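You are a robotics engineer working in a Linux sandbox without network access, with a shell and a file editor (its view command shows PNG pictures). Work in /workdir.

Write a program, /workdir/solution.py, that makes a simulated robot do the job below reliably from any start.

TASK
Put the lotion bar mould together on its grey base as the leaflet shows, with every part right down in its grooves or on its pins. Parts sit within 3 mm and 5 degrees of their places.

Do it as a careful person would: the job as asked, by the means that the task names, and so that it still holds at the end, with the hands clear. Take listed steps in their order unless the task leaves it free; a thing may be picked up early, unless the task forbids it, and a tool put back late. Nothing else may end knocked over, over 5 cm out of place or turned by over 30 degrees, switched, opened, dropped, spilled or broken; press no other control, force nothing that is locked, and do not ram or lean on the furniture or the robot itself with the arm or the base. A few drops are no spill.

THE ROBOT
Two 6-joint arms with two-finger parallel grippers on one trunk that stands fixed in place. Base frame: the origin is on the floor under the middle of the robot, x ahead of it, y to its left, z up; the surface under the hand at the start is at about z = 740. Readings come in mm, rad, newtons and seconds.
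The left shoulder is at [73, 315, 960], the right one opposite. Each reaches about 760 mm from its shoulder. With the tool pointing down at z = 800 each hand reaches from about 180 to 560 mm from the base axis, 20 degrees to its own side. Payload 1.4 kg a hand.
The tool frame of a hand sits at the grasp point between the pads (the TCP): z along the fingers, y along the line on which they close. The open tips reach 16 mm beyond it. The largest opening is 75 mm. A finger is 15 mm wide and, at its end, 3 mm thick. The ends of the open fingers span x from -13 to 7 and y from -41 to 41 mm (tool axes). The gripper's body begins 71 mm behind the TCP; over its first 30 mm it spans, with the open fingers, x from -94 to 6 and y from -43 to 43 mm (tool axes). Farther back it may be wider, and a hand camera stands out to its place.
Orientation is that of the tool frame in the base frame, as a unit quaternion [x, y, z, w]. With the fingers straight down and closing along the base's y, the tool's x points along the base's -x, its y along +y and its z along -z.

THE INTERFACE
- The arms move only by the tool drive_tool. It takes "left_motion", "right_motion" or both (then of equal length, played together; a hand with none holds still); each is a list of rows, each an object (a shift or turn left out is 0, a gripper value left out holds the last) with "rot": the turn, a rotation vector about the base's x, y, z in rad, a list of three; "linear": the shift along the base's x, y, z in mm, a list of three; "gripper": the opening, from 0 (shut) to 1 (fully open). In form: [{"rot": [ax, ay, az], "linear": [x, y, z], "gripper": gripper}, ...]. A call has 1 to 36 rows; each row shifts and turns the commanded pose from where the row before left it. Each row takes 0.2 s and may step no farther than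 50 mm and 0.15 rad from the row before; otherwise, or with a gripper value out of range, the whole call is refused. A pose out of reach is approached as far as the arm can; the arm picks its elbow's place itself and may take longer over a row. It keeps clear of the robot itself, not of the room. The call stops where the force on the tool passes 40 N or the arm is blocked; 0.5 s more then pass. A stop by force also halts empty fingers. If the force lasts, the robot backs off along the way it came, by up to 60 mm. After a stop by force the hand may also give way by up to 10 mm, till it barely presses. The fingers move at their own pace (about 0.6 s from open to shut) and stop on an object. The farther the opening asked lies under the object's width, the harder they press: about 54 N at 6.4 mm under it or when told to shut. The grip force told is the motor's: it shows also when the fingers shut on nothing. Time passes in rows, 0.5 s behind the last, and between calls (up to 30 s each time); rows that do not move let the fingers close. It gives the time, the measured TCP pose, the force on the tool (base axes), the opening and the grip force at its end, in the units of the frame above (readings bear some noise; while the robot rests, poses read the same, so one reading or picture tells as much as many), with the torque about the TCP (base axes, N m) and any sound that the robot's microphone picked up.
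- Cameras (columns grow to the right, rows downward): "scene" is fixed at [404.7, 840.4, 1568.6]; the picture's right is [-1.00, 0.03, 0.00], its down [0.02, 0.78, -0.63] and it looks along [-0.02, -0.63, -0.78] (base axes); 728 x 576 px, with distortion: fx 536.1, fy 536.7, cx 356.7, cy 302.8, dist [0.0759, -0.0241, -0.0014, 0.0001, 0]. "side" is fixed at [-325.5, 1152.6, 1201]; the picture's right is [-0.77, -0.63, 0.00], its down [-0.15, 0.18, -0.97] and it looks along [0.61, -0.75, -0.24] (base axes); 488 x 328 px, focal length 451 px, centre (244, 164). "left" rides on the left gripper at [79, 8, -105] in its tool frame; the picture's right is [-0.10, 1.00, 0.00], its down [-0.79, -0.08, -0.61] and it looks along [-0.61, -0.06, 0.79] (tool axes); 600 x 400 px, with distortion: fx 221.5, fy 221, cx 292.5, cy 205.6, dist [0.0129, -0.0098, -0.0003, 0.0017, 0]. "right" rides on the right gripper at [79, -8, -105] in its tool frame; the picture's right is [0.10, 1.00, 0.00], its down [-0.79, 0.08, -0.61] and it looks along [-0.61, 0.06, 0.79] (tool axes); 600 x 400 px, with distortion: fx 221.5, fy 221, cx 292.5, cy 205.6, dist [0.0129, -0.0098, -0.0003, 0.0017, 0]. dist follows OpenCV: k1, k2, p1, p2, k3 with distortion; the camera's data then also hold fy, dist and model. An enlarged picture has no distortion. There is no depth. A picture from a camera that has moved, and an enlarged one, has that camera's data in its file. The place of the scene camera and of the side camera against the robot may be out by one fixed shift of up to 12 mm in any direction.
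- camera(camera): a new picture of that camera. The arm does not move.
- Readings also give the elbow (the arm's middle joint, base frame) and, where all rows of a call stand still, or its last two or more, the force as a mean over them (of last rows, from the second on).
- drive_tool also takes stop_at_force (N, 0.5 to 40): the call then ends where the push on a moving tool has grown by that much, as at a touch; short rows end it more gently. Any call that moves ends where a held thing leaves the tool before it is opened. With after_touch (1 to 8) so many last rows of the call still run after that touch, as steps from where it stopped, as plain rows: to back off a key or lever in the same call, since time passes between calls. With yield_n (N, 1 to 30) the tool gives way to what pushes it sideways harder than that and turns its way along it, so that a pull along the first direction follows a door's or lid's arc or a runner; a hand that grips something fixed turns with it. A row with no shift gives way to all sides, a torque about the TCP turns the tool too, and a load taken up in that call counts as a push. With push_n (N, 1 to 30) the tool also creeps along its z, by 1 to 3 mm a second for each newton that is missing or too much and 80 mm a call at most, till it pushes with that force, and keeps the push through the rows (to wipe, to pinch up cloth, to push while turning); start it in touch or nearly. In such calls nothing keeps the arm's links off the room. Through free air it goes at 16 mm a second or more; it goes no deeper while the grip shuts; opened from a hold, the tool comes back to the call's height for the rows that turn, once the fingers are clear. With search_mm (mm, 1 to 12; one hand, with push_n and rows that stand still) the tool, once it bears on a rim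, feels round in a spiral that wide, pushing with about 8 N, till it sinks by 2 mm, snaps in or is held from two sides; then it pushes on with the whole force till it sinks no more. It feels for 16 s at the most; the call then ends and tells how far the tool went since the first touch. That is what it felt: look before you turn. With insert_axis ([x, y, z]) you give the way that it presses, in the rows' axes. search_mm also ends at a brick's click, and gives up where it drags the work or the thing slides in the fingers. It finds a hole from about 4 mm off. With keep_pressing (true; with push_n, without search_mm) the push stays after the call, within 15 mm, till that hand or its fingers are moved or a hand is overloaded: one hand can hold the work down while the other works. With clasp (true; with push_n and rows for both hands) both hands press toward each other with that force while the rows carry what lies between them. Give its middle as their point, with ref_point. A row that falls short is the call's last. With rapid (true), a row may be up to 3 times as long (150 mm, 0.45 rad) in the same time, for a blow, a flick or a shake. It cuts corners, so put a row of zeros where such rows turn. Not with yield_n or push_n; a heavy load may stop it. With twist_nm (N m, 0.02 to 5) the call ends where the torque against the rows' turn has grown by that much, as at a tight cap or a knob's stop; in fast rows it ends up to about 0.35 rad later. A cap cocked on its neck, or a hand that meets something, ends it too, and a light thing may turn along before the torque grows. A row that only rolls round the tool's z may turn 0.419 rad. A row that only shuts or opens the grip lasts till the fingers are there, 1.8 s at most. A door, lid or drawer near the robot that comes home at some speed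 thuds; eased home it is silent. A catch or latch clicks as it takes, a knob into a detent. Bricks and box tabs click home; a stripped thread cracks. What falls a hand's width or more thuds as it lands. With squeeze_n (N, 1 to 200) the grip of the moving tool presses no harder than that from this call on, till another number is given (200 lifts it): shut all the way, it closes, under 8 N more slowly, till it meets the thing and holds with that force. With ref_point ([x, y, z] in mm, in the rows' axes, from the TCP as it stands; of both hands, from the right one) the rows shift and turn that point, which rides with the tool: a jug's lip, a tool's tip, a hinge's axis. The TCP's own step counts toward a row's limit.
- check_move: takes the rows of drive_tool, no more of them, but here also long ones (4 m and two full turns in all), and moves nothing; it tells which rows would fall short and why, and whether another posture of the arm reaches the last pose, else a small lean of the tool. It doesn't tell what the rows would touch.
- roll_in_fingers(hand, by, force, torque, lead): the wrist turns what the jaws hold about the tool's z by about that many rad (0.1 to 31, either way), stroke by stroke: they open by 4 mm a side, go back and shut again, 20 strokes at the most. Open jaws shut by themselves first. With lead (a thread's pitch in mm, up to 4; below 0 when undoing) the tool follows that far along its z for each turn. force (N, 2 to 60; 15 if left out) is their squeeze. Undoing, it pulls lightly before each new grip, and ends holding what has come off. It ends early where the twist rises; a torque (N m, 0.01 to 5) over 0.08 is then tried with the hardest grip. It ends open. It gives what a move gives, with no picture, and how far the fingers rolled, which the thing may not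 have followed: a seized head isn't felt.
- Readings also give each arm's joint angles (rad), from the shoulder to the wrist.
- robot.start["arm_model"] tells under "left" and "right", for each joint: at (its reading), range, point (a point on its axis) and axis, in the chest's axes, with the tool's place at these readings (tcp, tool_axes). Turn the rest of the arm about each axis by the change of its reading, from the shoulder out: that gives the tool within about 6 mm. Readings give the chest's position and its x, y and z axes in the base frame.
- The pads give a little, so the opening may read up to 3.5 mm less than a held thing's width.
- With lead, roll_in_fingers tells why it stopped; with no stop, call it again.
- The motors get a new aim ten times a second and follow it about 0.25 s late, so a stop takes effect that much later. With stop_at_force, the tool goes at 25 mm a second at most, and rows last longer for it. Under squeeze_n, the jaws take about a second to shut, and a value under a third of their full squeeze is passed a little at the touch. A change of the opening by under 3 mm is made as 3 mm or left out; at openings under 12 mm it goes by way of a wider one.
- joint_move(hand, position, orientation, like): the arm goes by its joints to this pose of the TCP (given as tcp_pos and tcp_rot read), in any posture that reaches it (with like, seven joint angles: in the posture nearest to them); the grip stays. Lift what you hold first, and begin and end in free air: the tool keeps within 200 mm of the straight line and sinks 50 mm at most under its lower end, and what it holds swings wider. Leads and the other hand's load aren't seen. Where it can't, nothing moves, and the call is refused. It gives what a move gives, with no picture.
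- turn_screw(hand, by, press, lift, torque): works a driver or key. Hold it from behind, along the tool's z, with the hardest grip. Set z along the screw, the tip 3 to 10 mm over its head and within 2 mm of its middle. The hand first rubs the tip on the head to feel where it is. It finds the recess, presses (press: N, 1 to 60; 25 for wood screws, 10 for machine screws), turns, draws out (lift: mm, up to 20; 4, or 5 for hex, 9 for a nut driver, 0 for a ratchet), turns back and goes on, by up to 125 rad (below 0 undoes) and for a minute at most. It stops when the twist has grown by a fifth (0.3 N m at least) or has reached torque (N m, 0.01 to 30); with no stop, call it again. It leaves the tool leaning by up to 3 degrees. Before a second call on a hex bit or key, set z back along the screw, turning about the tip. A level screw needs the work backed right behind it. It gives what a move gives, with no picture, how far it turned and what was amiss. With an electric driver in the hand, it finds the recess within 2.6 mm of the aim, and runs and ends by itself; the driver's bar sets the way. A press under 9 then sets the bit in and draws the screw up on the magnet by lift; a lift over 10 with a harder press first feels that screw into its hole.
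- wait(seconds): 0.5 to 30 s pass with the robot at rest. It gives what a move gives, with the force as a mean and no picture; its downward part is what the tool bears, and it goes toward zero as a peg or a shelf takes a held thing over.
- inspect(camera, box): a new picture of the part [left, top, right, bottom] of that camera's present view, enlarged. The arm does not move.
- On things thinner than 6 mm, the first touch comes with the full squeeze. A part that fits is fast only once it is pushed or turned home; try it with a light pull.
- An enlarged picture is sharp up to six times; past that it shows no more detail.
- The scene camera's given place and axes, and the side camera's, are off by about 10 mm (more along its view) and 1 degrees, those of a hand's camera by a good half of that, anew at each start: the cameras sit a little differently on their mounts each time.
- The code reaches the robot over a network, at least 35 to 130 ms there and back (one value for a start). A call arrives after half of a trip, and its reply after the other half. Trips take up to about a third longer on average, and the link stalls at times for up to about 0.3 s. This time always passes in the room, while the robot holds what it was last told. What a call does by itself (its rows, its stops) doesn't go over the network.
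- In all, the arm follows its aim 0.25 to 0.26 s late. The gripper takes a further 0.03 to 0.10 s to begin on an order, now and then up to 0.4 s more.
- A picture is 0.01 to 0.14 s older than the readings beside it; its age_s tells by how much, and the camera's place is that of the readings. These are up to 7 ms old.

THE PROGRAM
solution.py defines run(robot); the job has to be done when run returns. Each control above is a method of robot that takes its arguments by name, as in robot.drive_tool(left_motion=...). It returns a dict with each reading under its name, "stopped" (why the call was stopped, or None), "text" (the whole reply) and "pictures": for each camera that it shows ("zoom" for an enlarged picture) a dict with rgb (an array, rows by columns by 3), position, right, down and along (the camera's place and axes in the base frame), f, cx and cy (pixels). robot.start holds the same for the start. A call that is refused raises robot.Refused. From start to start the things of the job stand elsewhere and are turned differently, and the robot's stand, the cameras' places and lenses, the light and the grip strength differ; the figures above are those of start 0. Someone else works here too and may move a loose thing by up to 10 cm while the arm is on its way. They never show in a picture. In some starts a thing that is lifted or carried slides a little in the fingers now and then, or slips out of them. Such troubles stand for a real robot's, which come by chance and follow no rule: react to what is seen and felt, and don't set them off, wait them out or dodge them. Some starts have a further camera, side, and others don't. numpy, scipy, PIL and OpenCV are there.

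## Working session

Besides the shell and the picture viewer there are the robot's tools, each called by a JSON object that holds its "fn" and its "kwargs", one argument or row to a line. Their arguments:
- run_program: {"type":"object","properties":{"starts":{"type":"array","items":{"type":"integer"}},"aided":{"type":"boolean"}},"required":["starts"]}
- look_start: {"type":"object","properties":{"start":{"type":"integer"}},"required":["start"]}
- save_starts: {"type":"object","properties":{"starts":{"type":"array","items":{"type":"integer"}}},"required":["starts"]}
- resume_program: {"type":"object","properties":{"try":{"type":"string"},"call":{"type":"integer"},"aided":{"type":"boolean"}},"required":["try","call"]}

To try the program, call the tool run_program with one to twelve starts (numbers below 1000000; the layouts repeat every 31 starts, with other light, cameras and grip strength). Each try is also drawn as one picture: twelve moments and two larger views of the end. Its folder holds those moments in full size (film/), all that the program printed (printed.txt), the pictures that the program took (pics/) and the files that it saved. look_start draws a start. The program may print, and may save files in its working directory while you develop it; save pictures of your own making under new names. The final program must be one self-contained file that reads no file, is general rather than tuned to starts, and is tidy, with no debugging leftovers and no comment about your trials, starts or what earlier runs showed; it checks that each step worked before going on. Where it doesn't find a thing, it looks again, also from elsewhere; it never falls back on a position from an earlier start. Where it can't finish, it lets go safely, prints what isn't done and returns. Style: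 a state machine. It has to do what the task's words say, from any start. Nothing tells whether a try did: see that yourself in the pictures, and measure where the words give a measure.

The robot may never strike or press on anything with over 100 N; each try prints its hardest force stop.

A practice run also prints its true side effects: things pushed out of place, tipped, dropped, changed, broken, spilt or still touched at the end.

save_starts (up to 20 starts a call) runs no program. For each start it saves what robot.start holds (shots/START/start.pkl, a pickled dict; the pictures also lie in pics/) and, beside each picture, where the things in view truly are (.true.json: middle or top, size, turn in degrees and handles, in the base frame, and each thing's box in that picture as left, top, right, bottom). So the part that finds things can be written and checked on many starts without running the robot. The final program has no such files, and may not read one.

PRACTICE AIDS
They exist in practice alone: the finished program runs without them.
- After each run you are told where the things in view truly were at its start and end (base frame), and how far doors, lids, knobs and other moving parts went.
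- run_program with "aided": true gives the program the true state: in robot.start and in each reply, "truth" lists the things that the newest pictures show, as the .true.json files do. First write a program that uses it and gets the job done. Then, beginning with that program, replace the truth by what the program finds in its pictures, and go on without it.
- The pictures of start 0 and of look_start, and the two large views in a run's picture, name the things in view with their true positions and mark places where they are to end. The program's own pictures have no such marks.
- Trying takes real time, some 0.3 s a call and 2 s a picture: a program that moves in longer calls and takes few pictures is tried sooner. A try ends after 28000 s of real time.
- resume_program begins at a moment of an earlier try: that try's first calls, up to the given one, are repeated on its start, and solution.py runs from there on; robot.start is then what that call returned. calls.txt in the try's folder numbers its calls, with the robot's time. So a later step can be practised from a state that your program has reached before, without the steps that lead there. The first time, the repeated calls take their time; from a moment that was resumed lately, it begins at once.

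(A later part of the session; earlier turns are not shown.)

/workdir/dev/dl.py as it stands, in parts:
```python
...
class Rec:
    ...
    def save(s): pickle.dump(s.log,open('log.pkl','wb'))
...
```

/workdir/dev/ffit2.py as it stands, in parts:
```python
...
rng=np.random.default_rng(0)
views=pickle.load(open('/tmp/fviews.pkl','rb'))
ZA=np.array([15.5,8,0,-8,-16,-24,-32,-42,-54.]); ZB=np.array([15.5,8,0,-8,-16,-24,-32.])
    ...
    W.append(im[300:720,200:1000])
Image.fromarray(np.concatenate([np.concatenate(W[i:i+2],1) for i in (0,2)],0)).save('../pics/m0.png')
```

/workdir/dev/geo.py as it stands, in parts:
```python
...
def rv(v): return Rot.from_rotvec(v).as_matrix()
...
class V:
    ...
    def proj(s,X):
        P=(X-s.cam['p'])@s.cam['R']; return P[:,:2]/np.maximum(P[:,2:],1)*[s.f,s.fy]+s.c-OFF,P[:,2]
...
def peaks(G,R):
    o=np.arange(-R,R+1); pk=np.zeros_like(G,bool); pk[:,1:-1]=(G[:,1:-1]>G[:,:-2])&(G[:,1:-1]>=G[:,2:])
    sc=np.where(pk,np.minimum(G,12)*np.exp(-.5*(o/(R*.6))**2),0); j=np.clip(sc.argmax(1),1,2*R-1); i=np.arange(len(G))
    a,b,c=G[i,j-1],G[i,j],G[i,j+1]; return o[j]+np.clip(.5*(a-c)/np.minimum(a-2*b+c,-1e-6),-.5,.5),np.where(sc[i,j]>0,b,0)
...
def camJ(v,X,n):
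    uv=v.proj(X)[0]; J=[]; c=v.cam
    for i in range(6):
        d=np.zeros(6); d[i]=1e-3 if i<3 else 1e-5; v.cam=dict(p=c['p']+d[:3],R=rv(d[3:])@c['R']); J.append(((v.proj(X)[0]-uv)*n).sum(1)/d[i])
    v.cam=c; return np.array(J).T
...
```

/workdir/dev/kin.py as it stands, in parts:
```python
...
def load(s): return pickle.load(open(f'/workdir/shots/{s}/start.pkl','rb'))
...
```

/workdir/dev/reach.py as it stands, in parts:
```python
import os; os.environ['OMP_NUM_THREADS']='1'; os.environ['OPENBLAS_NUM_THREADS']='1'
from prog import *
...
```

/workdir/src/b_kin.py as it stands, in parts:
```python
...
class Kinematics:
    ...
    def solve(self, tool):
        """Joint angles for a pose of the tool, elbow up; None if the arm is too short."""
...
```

{"fn": "run_program", "kwargs": {
  "starts": [0,1,4,10]
}}

```text
start 0: the program ran to its end; ended at 42 s after 46 calls; force stops 0; side effects: none; picture: runs/010_start0/film.png
truly, at the start (base frame, mm): corner post middle [424.0, 472.0, 782.0], turned -90.0 degrees; corner post middle [424.0, 424.0, 782.0], turned -90.0 degrees; corner post middle [480.0, 472.0, 782.0], turned -90.0 degrees; corner post middle [480.0, 424.0, 782.0], turned -90.0 degrees; mould wall middle [452.0, 374.0, 770.0], turned 0.0 degrees; mould wall middle [535.0, 543.0, 767.0], turned -88.0 degrees; mould wall middle [452.0, 276.0, 770.0], turned 0.0 degrees; mould wall middle [499.0, 229.0, 770.0], turned -2.0 degrees; teal divider middle [452.0, -67.0, 770.0], turned 0.0 degrees; teal divider middle [452.0, -163.0, 770.0], turned 0.0 degrees; pink divider middle [452.0, -115.0, 770.0], turned 0.0 degrees; pink divider middle [452.0, -211.0, 770.0], turned 0.0 degrees; lock bar middle [452.0, -261.0,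 762.0], turned 0.0 degrees; lock bar middle [452.0, -311.0, 762.0], turned 0.0 degrees
truly, at the end (base frame, mm): corner post middle [424.0, 472.0, 782.0], turned -90.0 degrees; corner post middle [424.0, 424.0, 782.0], turned -90.0 degrees; corner post middle [480.0, 472.0, 782.0], turned -90.0 degrees; corner post middle [480.0, 424.0, 782.0], turned -90.0 degrees; mould wall middle [452.0, 374.0, 770.0], turned 0.0 degrees; mould wall middle [535.0, 543.0, 767.0], turned -88.0 degrees; mould wall middle [452.0, 276.0, 770.0], turned 0.0 degrees; mould wall middle [499.0, 229.0, 770.0], turned -2.0 degrees; teal divider middle [452.0, -67.0, 770.0], turned 0.0 degrees; teal divider middle [452.0, -163.0, 770.0], turned 0.0 degrees; pink divider middle [452.0, -115.0, 770.0], turned 0.0 degrees; pink divider middle [452.0, -211.0, 770.0], turned 0.0 degrees; lock bar middle [452.0, -261.0, 762.0], turned 0.0 degrees; lock bar middle [452.0, -311.0, 762.0], turned 0.0 degrees

start 1: the program ran to its end; ended at 39 s after 46 calls; force stops 0; side effects: none; picture: runs/010_start1/film.png
truly, at the start (base frame, mm): corner post middle [474.0, 372.0, 782.0], turned -90.0 degrees; corner post middle [474.0, 324.0, 782.0], turned -90.0 degrees; corner post middle [530.0, 372.0, 782.0], turned -90.0 degrees; corner post middle [530.0, 324.0, 782.0], turned -90.0 degrees; mould wall middle [502.0, 274.0, 770.0], turned 0.0 degrees; mould wall middle [502.0, 225.0, 770.0], turned 0.0 degrees; mould wall middle [502.0, 176.0, 770.0], turned 0.0 degrees; mould wall middle [502.0, 127.0, 770.0], turned 0.0 degrees; teal divider middle [502.0, -167.0, 770.0], turned 0.0 degrees; teal divider middle [502.0, -263.0, 770.0], turned 0.0 degrees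; pink divider middle [502.0, -215.0, 770.0], turned 0.0 degrees; pink divider middle [502.0, -311.0, 770.0], turned 0.0 degrees; lock bar middle [502.0, -361.0, 762.0], turned 0.0 degrees; lock bar middle [502.0, -411.0, 762.0], turned 0.0 degrees; mould base middle [502.0, -20.0, 759.0], turned -90.0 degrees; mould kit board middle [487.0, -20.0, 750.0], turned -90.0 degrees
truly, at the end (base frame, mm): corner post middle [474.0, 372.0, 782.0], turned -90.0 degrees; corner post middle [474.0, 324.0, 782.0], turned -90.0 degrees; corner post middle [530.0, 372.0, 782.0], turned -90.0 degrees; corner post middle [530.0, 324.0, 782.0], turned -90.0 degrees; mould wall middle [502.0, 274.0, 770.0], turned 0.0 degrees; mould wall middle [502.0, 225.0, 770.0], turned 0.0 degrees; mould wall middle [502.0, 176.0, 770.0], turned 0.0 degrees; mould wall middle [502.0, 127.0, 770.0], turned 0.0 degrees; teal divider middle [502.0, -167.0, 770.0], turned 0.0 degrees; teal divider middle [502.0, -263.0, 770.0], turned 0.0 degrees; pink divider middle [502.0, -215.0, 770.0], turned 0.0 degrees; pink divider middle [502.0, -311.0, 770.0], turned 0.0 degrees; lock bar middle [502.0, -361.0, 762.0], turned 0.0 degrees; lock bar middle [502.0, -411.0, 762.0], turned 0.0 degrees

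start 4: the program ran to its end; ended at 43 s after 46 calls; force stops 0; side effects: none; picture: runs/010_start4/film.png
truly, at the start (base frame, mm): corner post middle [474.0, 472.0, 782.0], turned -90.0 degrees; corner post middle [474.0, 424.0, 782.0], turned -90.0 degrees; corner post middle [530.0, 472.0, 782.0], turned -90.0 degrees; corner post middle [530.0, 424.0, 782.0], turned -90.0 degrees; mould wall middle [502.0, 374.0, 770.0], turned 0.0 degrees; mould wall middle [502.0, 325.0, 770.0], turned 0.0 degrees; mould wall middle [502.0, 276.0, 770.0], turned 0.0 degrees; mould wall middle [502.0, 227.0, 770.0], turned 0.0 degrees; teal divider middle [502.0, -67.0, 770.0], turned 0.0 degrees; teal divider middle [502.0, -163.0, 770.0], turned 0.0 degrees; pink divider middle [502.0, -115.0, 770.0], turned 0.0 degrees; pink divider middle [502.0, -211.0, 770.0], turned 0.0 degrees; lock bar middle [502.0, -261.0, 762.0], turned 0.0 degrees; lock bar middle [502.0, -311.0, 762.0], turned 0.0 degrees
truly, at the end (base frame, mm): corner post middle [474.0, 472.0, 782.0], turned -90.0 degrees; corner post middle [474.0, 424.0, 782.0], turned -90.0 degrees; corner post middle [530.0, 472.0, 782.0], turned -90.0 degrees; corner post middle [530.0, 424.0, 782.0], turned -90.0 degrees; mould wall middle [502.0, 374.0, 770.0], turned 0.0 degrees; mould wall middle [502.0, 325.0, 770.0], turned 0.0 degrees; mould wall middle [502.0, 276.0, 770.0], turned 0.0 degrees; mould wall middle [502.0, 227.0, 770.0], turned 0.0 degrees; teal divider middle [502.0, -67.0, 770.0], turned 0.0 degrees; teal divider middle [502.0, -163.0, 770.0], turned 0.0 degrees; pink divider middle [502.0, -115.0, 770.0], turned 0.0 degrees; pink divider middle [502.0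, -211.0, 770.0], turned 0.0 degrees; lock bar middle [502.0, -261.0, 762.0], turned 0.0 degrees; lock bar middle [502.0, -311.0, 762.0], turned 0.0 degrees

start 10: the program ran to its end; ended at 41 s after 46 calls; force stops 0; side effects: none; picture: runs/010_start10/film.png
truly, at the start (base frame, mm): corner post middle [474.0, 422.0, 782.0], turned -90.0 degrees; corner post middle [474.0, 374.0, 782.0], turned -90.0 degrees; corner post middle [530.0, 422.0, 782.0], turned -90.0 degrees; corner post middle [530.0, 374.0, 782.0], turned -90.0 degrees; mould wall middle [502.0, 324.0, 770.0], turned 0.0 degrees; mould wall middle [502.0, 275.0, 770.0], turned 0.0 degrees; mould wall middle [502.0, 226.0, 770.0], turned 0.0 degrees; mould wall middle [502.0, 177.0, 770.0], turned 0.0 degrees; teal divider middle [502.0, -117.0, 770.0], turned 0.0 degrees; teal divider middle [502.0, -213.0, 770.0], turned 0.0 degrees; pink divider middle [502.0, -165.0, 770.0], turned 0.0 degrees; pink divider middle [502.0, -261.0, 770.0], turned 0.0 degrees; lock bar middle [502.0, -311.0, 762.0], turned 0.0 degrees; lock bar middle [502.0, -361.0, 762.0], turned 0.0 degrees
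truly, at the end (base frame, mm): corner post middle [474.0, 422.0, 782.0], turned -90.0 degrees; corner post middle [474.0, 374.0, 782.0], turned -90.0 degrees; corner post middle [530.0, 422.0, 782.0], turned -90.0 degrees; corner post middle [530.0, 374.0, 782.0], turned -90.0 degrees; mould wall middle [502.0, 324.0, 770.0], turned 0.0 degrees; mould wall middle [502.0, 275.0, 770.0], turned 0.0 degrees; mould wall middle [502.0, 226.0, 770.0], turned 0.0 degrees; mould wall middle [502.0, 177.0, 770.0], turned 0.0 degrees; teal divider middle [502.0, -117.0, 770.0], turned 0.0 degrees; teal divider middle [502.0, -213.0, 770.0], turned 0.0 degrees; pink divider middle [502.0, -165.0, 770.0], turned 0.0 degrees; pink divider middle [502.0, -261.0, 770.0], turned 0.0 degrees; lock bar middle [502.0, -311.0, 762.0], turned 0.0 degrees; lock bar middle [502.0, -361.0, 762.0], turned 0.0 degrees
```

```bash
cd /workdir; python3 -c "
import pickle,numpy as np
from PIL import Image
W=Image.new('RGB',(1800,1200))
for i,s in enumerate((0,1,4)):
    L=pickle.load(open(f'runs/010_start{s}/log.pkl','rb'))
    P=[list(r['pictures'].values())[0] for n,k,r in L if r.get('tag')==('survey','left') and n in('camera','inspect')]
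    print([(p['rgb'].shape,round(p['f']),p['cx'],p['cy'],int(p['rgb'].mean())) for p in P])
    for j,k in enumerate((0,2,4)): W.paste(Image.fromarray(P[k]['rgb']),(j*600,i*400))
W.save('pics/m0.png')
"
```

```text
[((400, 600, 3), 222, 292.5, 205.6, 190), ((396, 600, 3), 208, 294.0, 203.6, 192), ((396, 600, 3), 270, 292.2, 255.2, 196), ((396, 600, 3), 363, 289.1, 339.2, 204), ((396, 600, 3), 211, 293.9, 206.2, 192)]
[((400, 600, 3), 222, 292.5, 205.6, 174), ((396, 600, 3), 208, 294.0, 203.6, 168), ((396, 600, 3), 270, 292.2, 255.2, 173), ((396, 600, 3), 363, 289.1, 339.2, 181), ((396, 600, 3), 211, 293.9, 206.2, 167)]
[((400, 600, 3), 222, 292.5, 205.6, 145), ((396, 600, 3), 208, 294.0, 203.6, 147), ((396, 600, 3), 270, 292.2, 255.2, 150), ((396, 600, 3), 363, 289.1, 339.2, 164), ((396, 600, 3), 211, 293.9, 206.2, 143)]
```

View /workdir/pics/m0.png

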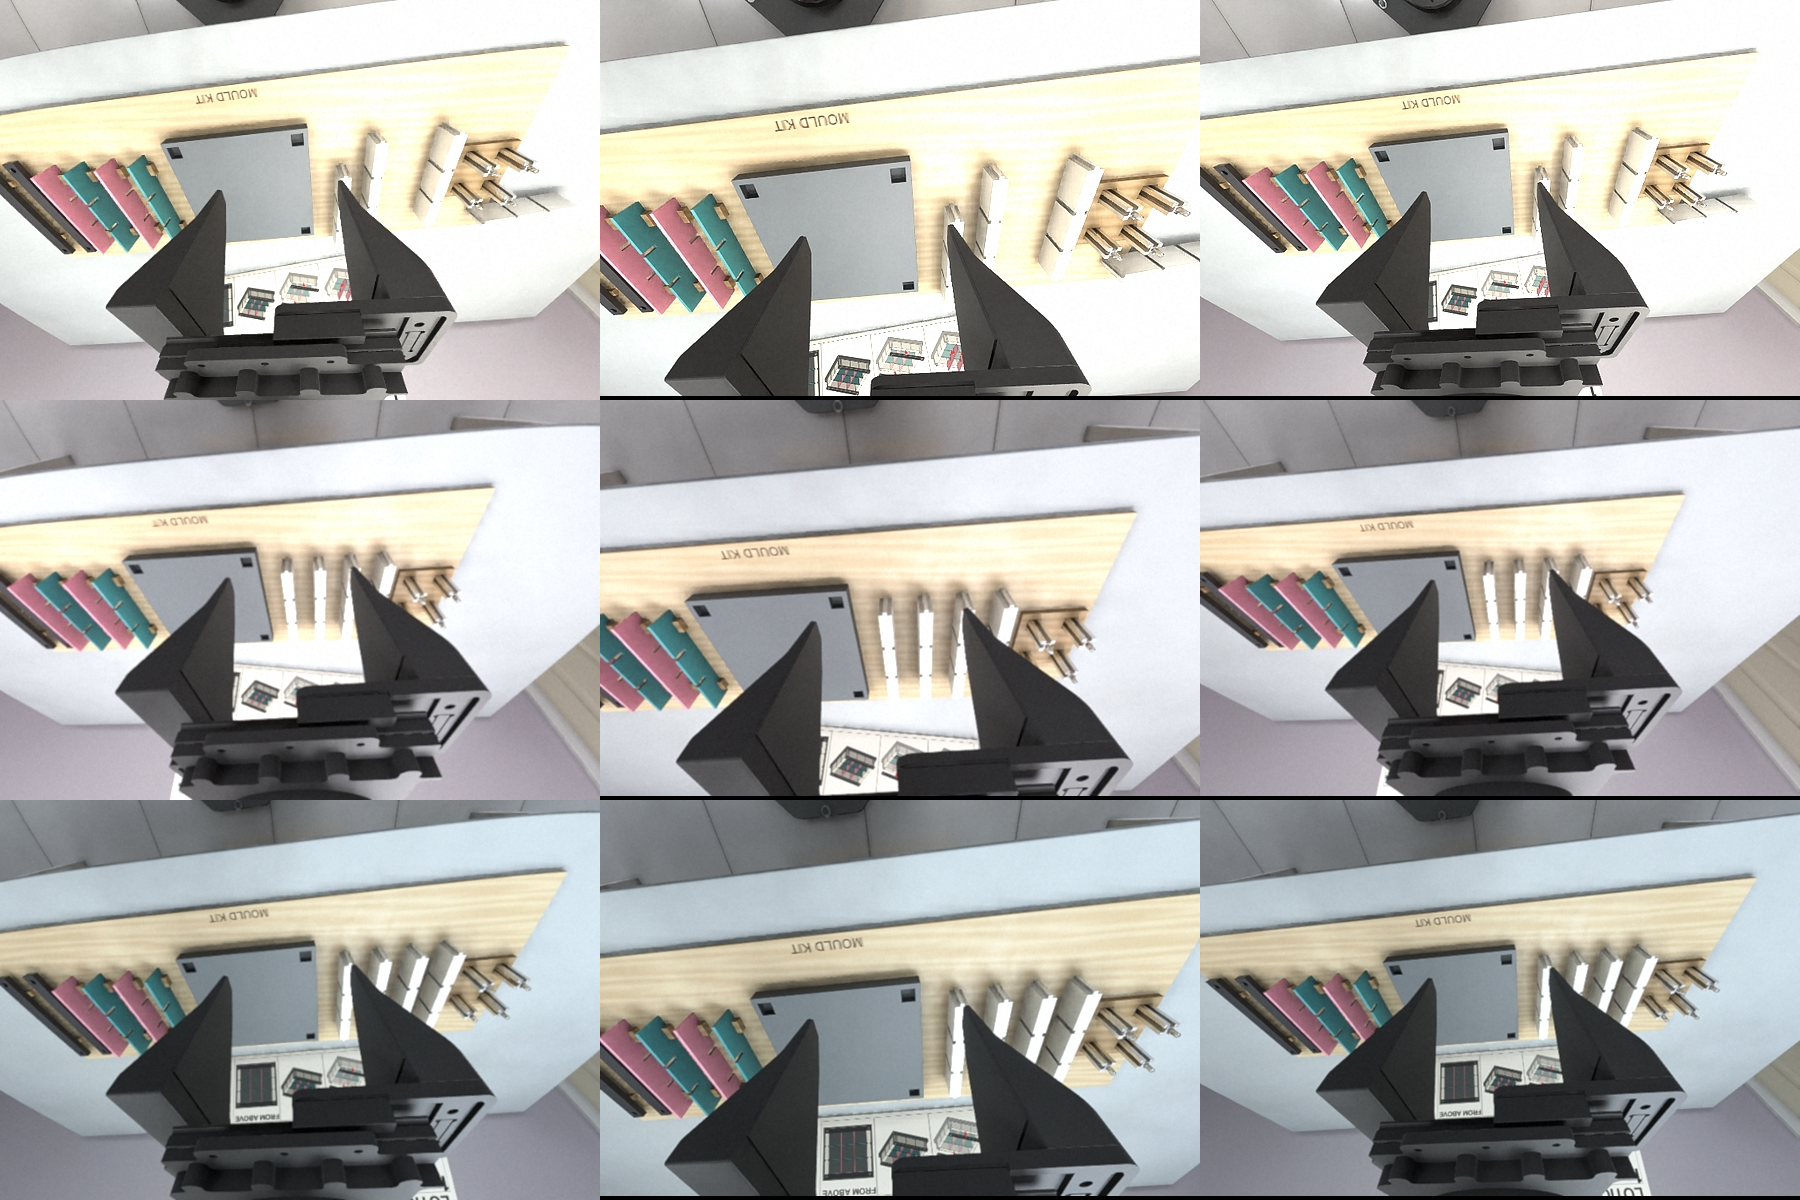

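```bash
cd /workdir/dev; cat > ffit3.py <<'E'
import os; os.environ['OMP_NUM_THREADS']='1'; os.environ['OPENBLAS_NUM_THREADS']='1'
from geo import *
rng=np.random.default_rng(0)
starts=pickle.load(open('/tmp/fviews.pkl','rb')); G={v.name:[v] for v in starts}
for s in (0,1,4,10):
    for n,k,r in pickle.load(open(f'../runs/010_start{s}/log.pkl','rb')):
        if n in('camera','inspect') and r['tag'][0]=='finger':
            v=V(list(r['pictures'].values())[0],None); v.w=r['tag'][2]; G[s,r['tag'][1]].append(v)
for g in G.values():
    c=dict(g[0].nom)
    for v in g: v.cam=c
print([v.w for v in G[0,'left']])
ZA=np.array([15.5,8,0,-8,-16,-24,-32.]); ZB=np.array([15.5,8,0,-8,-16,-24,-32.,-40])
P=np.r_[[-4.8,-11.7,-18.5,-23.5,-28.5,-33.6,-38.9],[2.7,3.4,4.15,4.84,5.8,8.3,10.7,13.5],6.2,5.,0,0,0,0,0]
def edges(P,w):
    A=np.c_[P[:7],P[17]+P[18]*(16-ZA)/50,ZA]; B=np.c_[P[15]+P[16]*(16-ZB)/50,P[7:15],ZB]
    C=np.c_[P[15]+P[21]+P[16]*(16-ZB[[0,5]])/50,P[19]+P[20]*(16-ZB[[0,5]])/50,ZB[[0,5]]]
    E=np.r_[np.stack([A[1:],A[:-1]],1),[[[P[15],0,16],[P[15],P[7]-.5,16]]],np.stack([B[:-1],B[1:]],1)]
    E[:,:,1]+=w/2
    return np.r_[E,(E*[1,-1,1])[:,::-1]]
def samp(v,E,step=3):
    a,b=v.proj(E[:,0])[0],v.proj(E[:,1])[0]; n=np.maximum(1,np.round(np.linalg.norm(a-b,axis=1)/step)).astype(int)
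    e=np.repeat(np.arange(len(E)),n); t=np.concatenate([(np.arange(k)+.5)/k for k in n]); X=E[e,0]+t[:,None]*(E[e,1]-E[e,0])
    d=(b-a)[e]; d/=np.linalg.norm(d,axis=1)[:,None]
    side=np.sign(X[:,1]); far=(e%(len(E)//2))<6; ok=~far|((side*v.cam['p'][1]<v.w/2-3)&(v.w>12))
    e,t,X,d=e[ok],t[ok],X[ok],d[ok]
    return e,t,X,v.proj(X)[0],np.c_[-d[:,1],d[:,0]]
SG=-1
def sprof(v,uv,n,R):
    o=np.arange(-R-1,R+2.); m=(uv[:,None]+o[None,:,None]*n[:,None]).astype(np.float32); I=cv2.remap(v.im.mean(2),m[...,0],m[...,1],cv2.INTER_LINEAR,borderMode=cv2.BORDER_REPLICATE)
    return np.maximum(0,SG*(I[:,2:]-I[:,:-2])/2),I[:,1:-1]
def search(v,sig):
    for it in range(3):
        e,t,X,uv,n=samp(v,edges(P,v.w)); R=45; G,I=sprof(v,uv,n,R); G=G/(G+8)*(np.roll(I,int(3*SG),1)<90); G=cv2.GaussianBlur(G,(0,1),3-it); J=camJ(v,X,n)[:,:3]
        mu=np.zeros(3); C=np.eye(3)*(sig*.3**it)**2
        for k in range(4):
            D=rng.multivariate_normal(mu,C,1500); S=G[np.arange(len(G)),np.clip(np.round(D@J.T).astype(int)+R,0,2*R)].mean(1); b=D[np.argsort(-S)[:25]]; mu=b[:5].mean(0); C=np.cov(b.T)
        p=v.cam['p']+mu; c0['p']=p; v.cam=c0
for g in G.values(): c0=g[0].cam; search(g[0],7)
gs=list(G.values()); X={}
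for R in (7,6,6,5,5,4,4,3,3,3,3,2,2,2,2):
    N=6*len(gs)+len(P); H=np.zeros((N,N)); gr=np.zeros(N); st={}
    for i,g in enumerate(gs):
        ix=np.r_[6*i:6*i+6,N-len(P):N]
        for v in g:
            E=edges(P,v.w); e,t,Xs,uv,n=samp(v,E); r,s=peaks(sprof(v,uv,n,R)[0],R); w=np.clip(s/10,0,1)**2/(1+(r/(R/4))**2)**2*4
            J=np.zeros((len(e),6+len(P))); J[:,:6]=camJ(v,Xs,n)
            for j in range(len(P)):
                Q=P.copy(); Q[j]+=.01; E2=edges(Q,v.w); J[:,6+j]=((v.proj(E2[e,0]+t[:,None]*(E2[e,1]-E2[e,0]))[0]-uv)*n).sum(1)/.01
            H[np.ix_(ix,ix)]+=J.T@(J*w[:,None]); gr[ix]+=J.T@(w*r); st.setdefault((round(v.w/10),v.f>300),[]).append(np.median(abs(r[s>4])))
        c,nom=g[0].cam,g[0].nom
        x=np.r_[c['p']-nom['p'],Rot.from_matrix(c['R']@nom['R'].T).as_rotvec()]; wi=1/np.r_[5,5,5,.005,.005,.005]**2; H[ix[:6],ix[:6]]+=wi; gr[ix[:6]]-=wi*x; X[g[0].name]=x*[1,1,1,57.3,57.3,57.3]
    H[-len(P):,-len(P):]+=np.eye(len(P))*.05; d=np.linalg.solve(H,gr); P=P+d[-len(P):]
    for i,g in enumerate(gs): c=g[0].cam; c.update(p=c['p']+d[6*i:6*i+3],R=rv(d[6*i+3:6*i+6])@c['R'])
print(P,{k:round(float(np.median(v)),2) for k,v in st.items()}); A=np.array(list(X.values())); print(A.mean(0),A.std(0))
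for k in X:
    if k[0] in(0,1,4,10,15): print(k,X[k])
W=[]
for v in G[4,'left'][2::2]+G[10,'right'][-1:]:
    im=v.rgb.copy(); im=(255*(im/255.)**.6).astype(np.uint8)
    for u in samp(v,edges(P,v.w),4)[3]: cv2.circle(im,tuple(int(round(a)) for a in u),0,(255,0,0),-1)
    W.append(im)
Image.fromarray(np.concatenate([np.concatenate(W[i:i+3],1) for i in (0,3)],0)).save('../pics/m0.png')
E
time python3 ffit3.py
```

```text
[74.9, 74.9, 74.9, 53.0, 53.0, 34.1, 34.1, 17.0, 17.0, 4.1, 4.1]
[ -2.58 -12.19 -20.63 -27.16 -33.94 -40.71 -47.57   2.89   4.18   5.61   6.83   9.45  12.86  16.15  19.47   5.98   0.41  -0.39   2.46   0.     0.     0.  ] {(7, False): 0.07, (7, True): 0.1, (5, False): 0.07, (5, True): 0.07, (3, False): 0.08, (3, True): 0.08, (2, False): 0.07, (2, True): 0.09, (0, False): 0.06, (0, True): 0.07, (8, False): 0.07, (8, True): 0.07}
[-0.    0.21  0.91  0.    0.    0.  ] [4.78 3.9  5.51 0.33 0.23 0.2 ]
(0, 'left') [ 3.28  8.38  1.77  0.04 -0.27 -0.31]
(0, 'right') [-2.18  0.13 -0.65  0.2   0.45 -0.27]
(1, 'left') [-5.64 -1.85  0.73 -0.51 -0.   -0.4 ]
(1, 'right') [-7.83  2.85  1.6   0.3   0.01  0.17]
(4, 'left') [-7.25  0.88  2.89  0.08 -0.39 -0.09]
(4, 'right') [-3.1   0.04 -4.06 -0.46  0.31  0.16]
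(10, 'left') [ 0.71  5.28 -8.98  0.43 -0.02  0.03]
(10, 'right') [-7.46 -6.47  1.64  0.01  0.32  0.45]
(15, 'left') [-6.12 -6.84  9.14 -0.18  0.22 -0.17]
(15, 'right') [ 9.13 -2.5  -5.37 -0.08  0.06  0.21]
real	0m20.017s
user	0m18.434s
sys	0m0.611s
```

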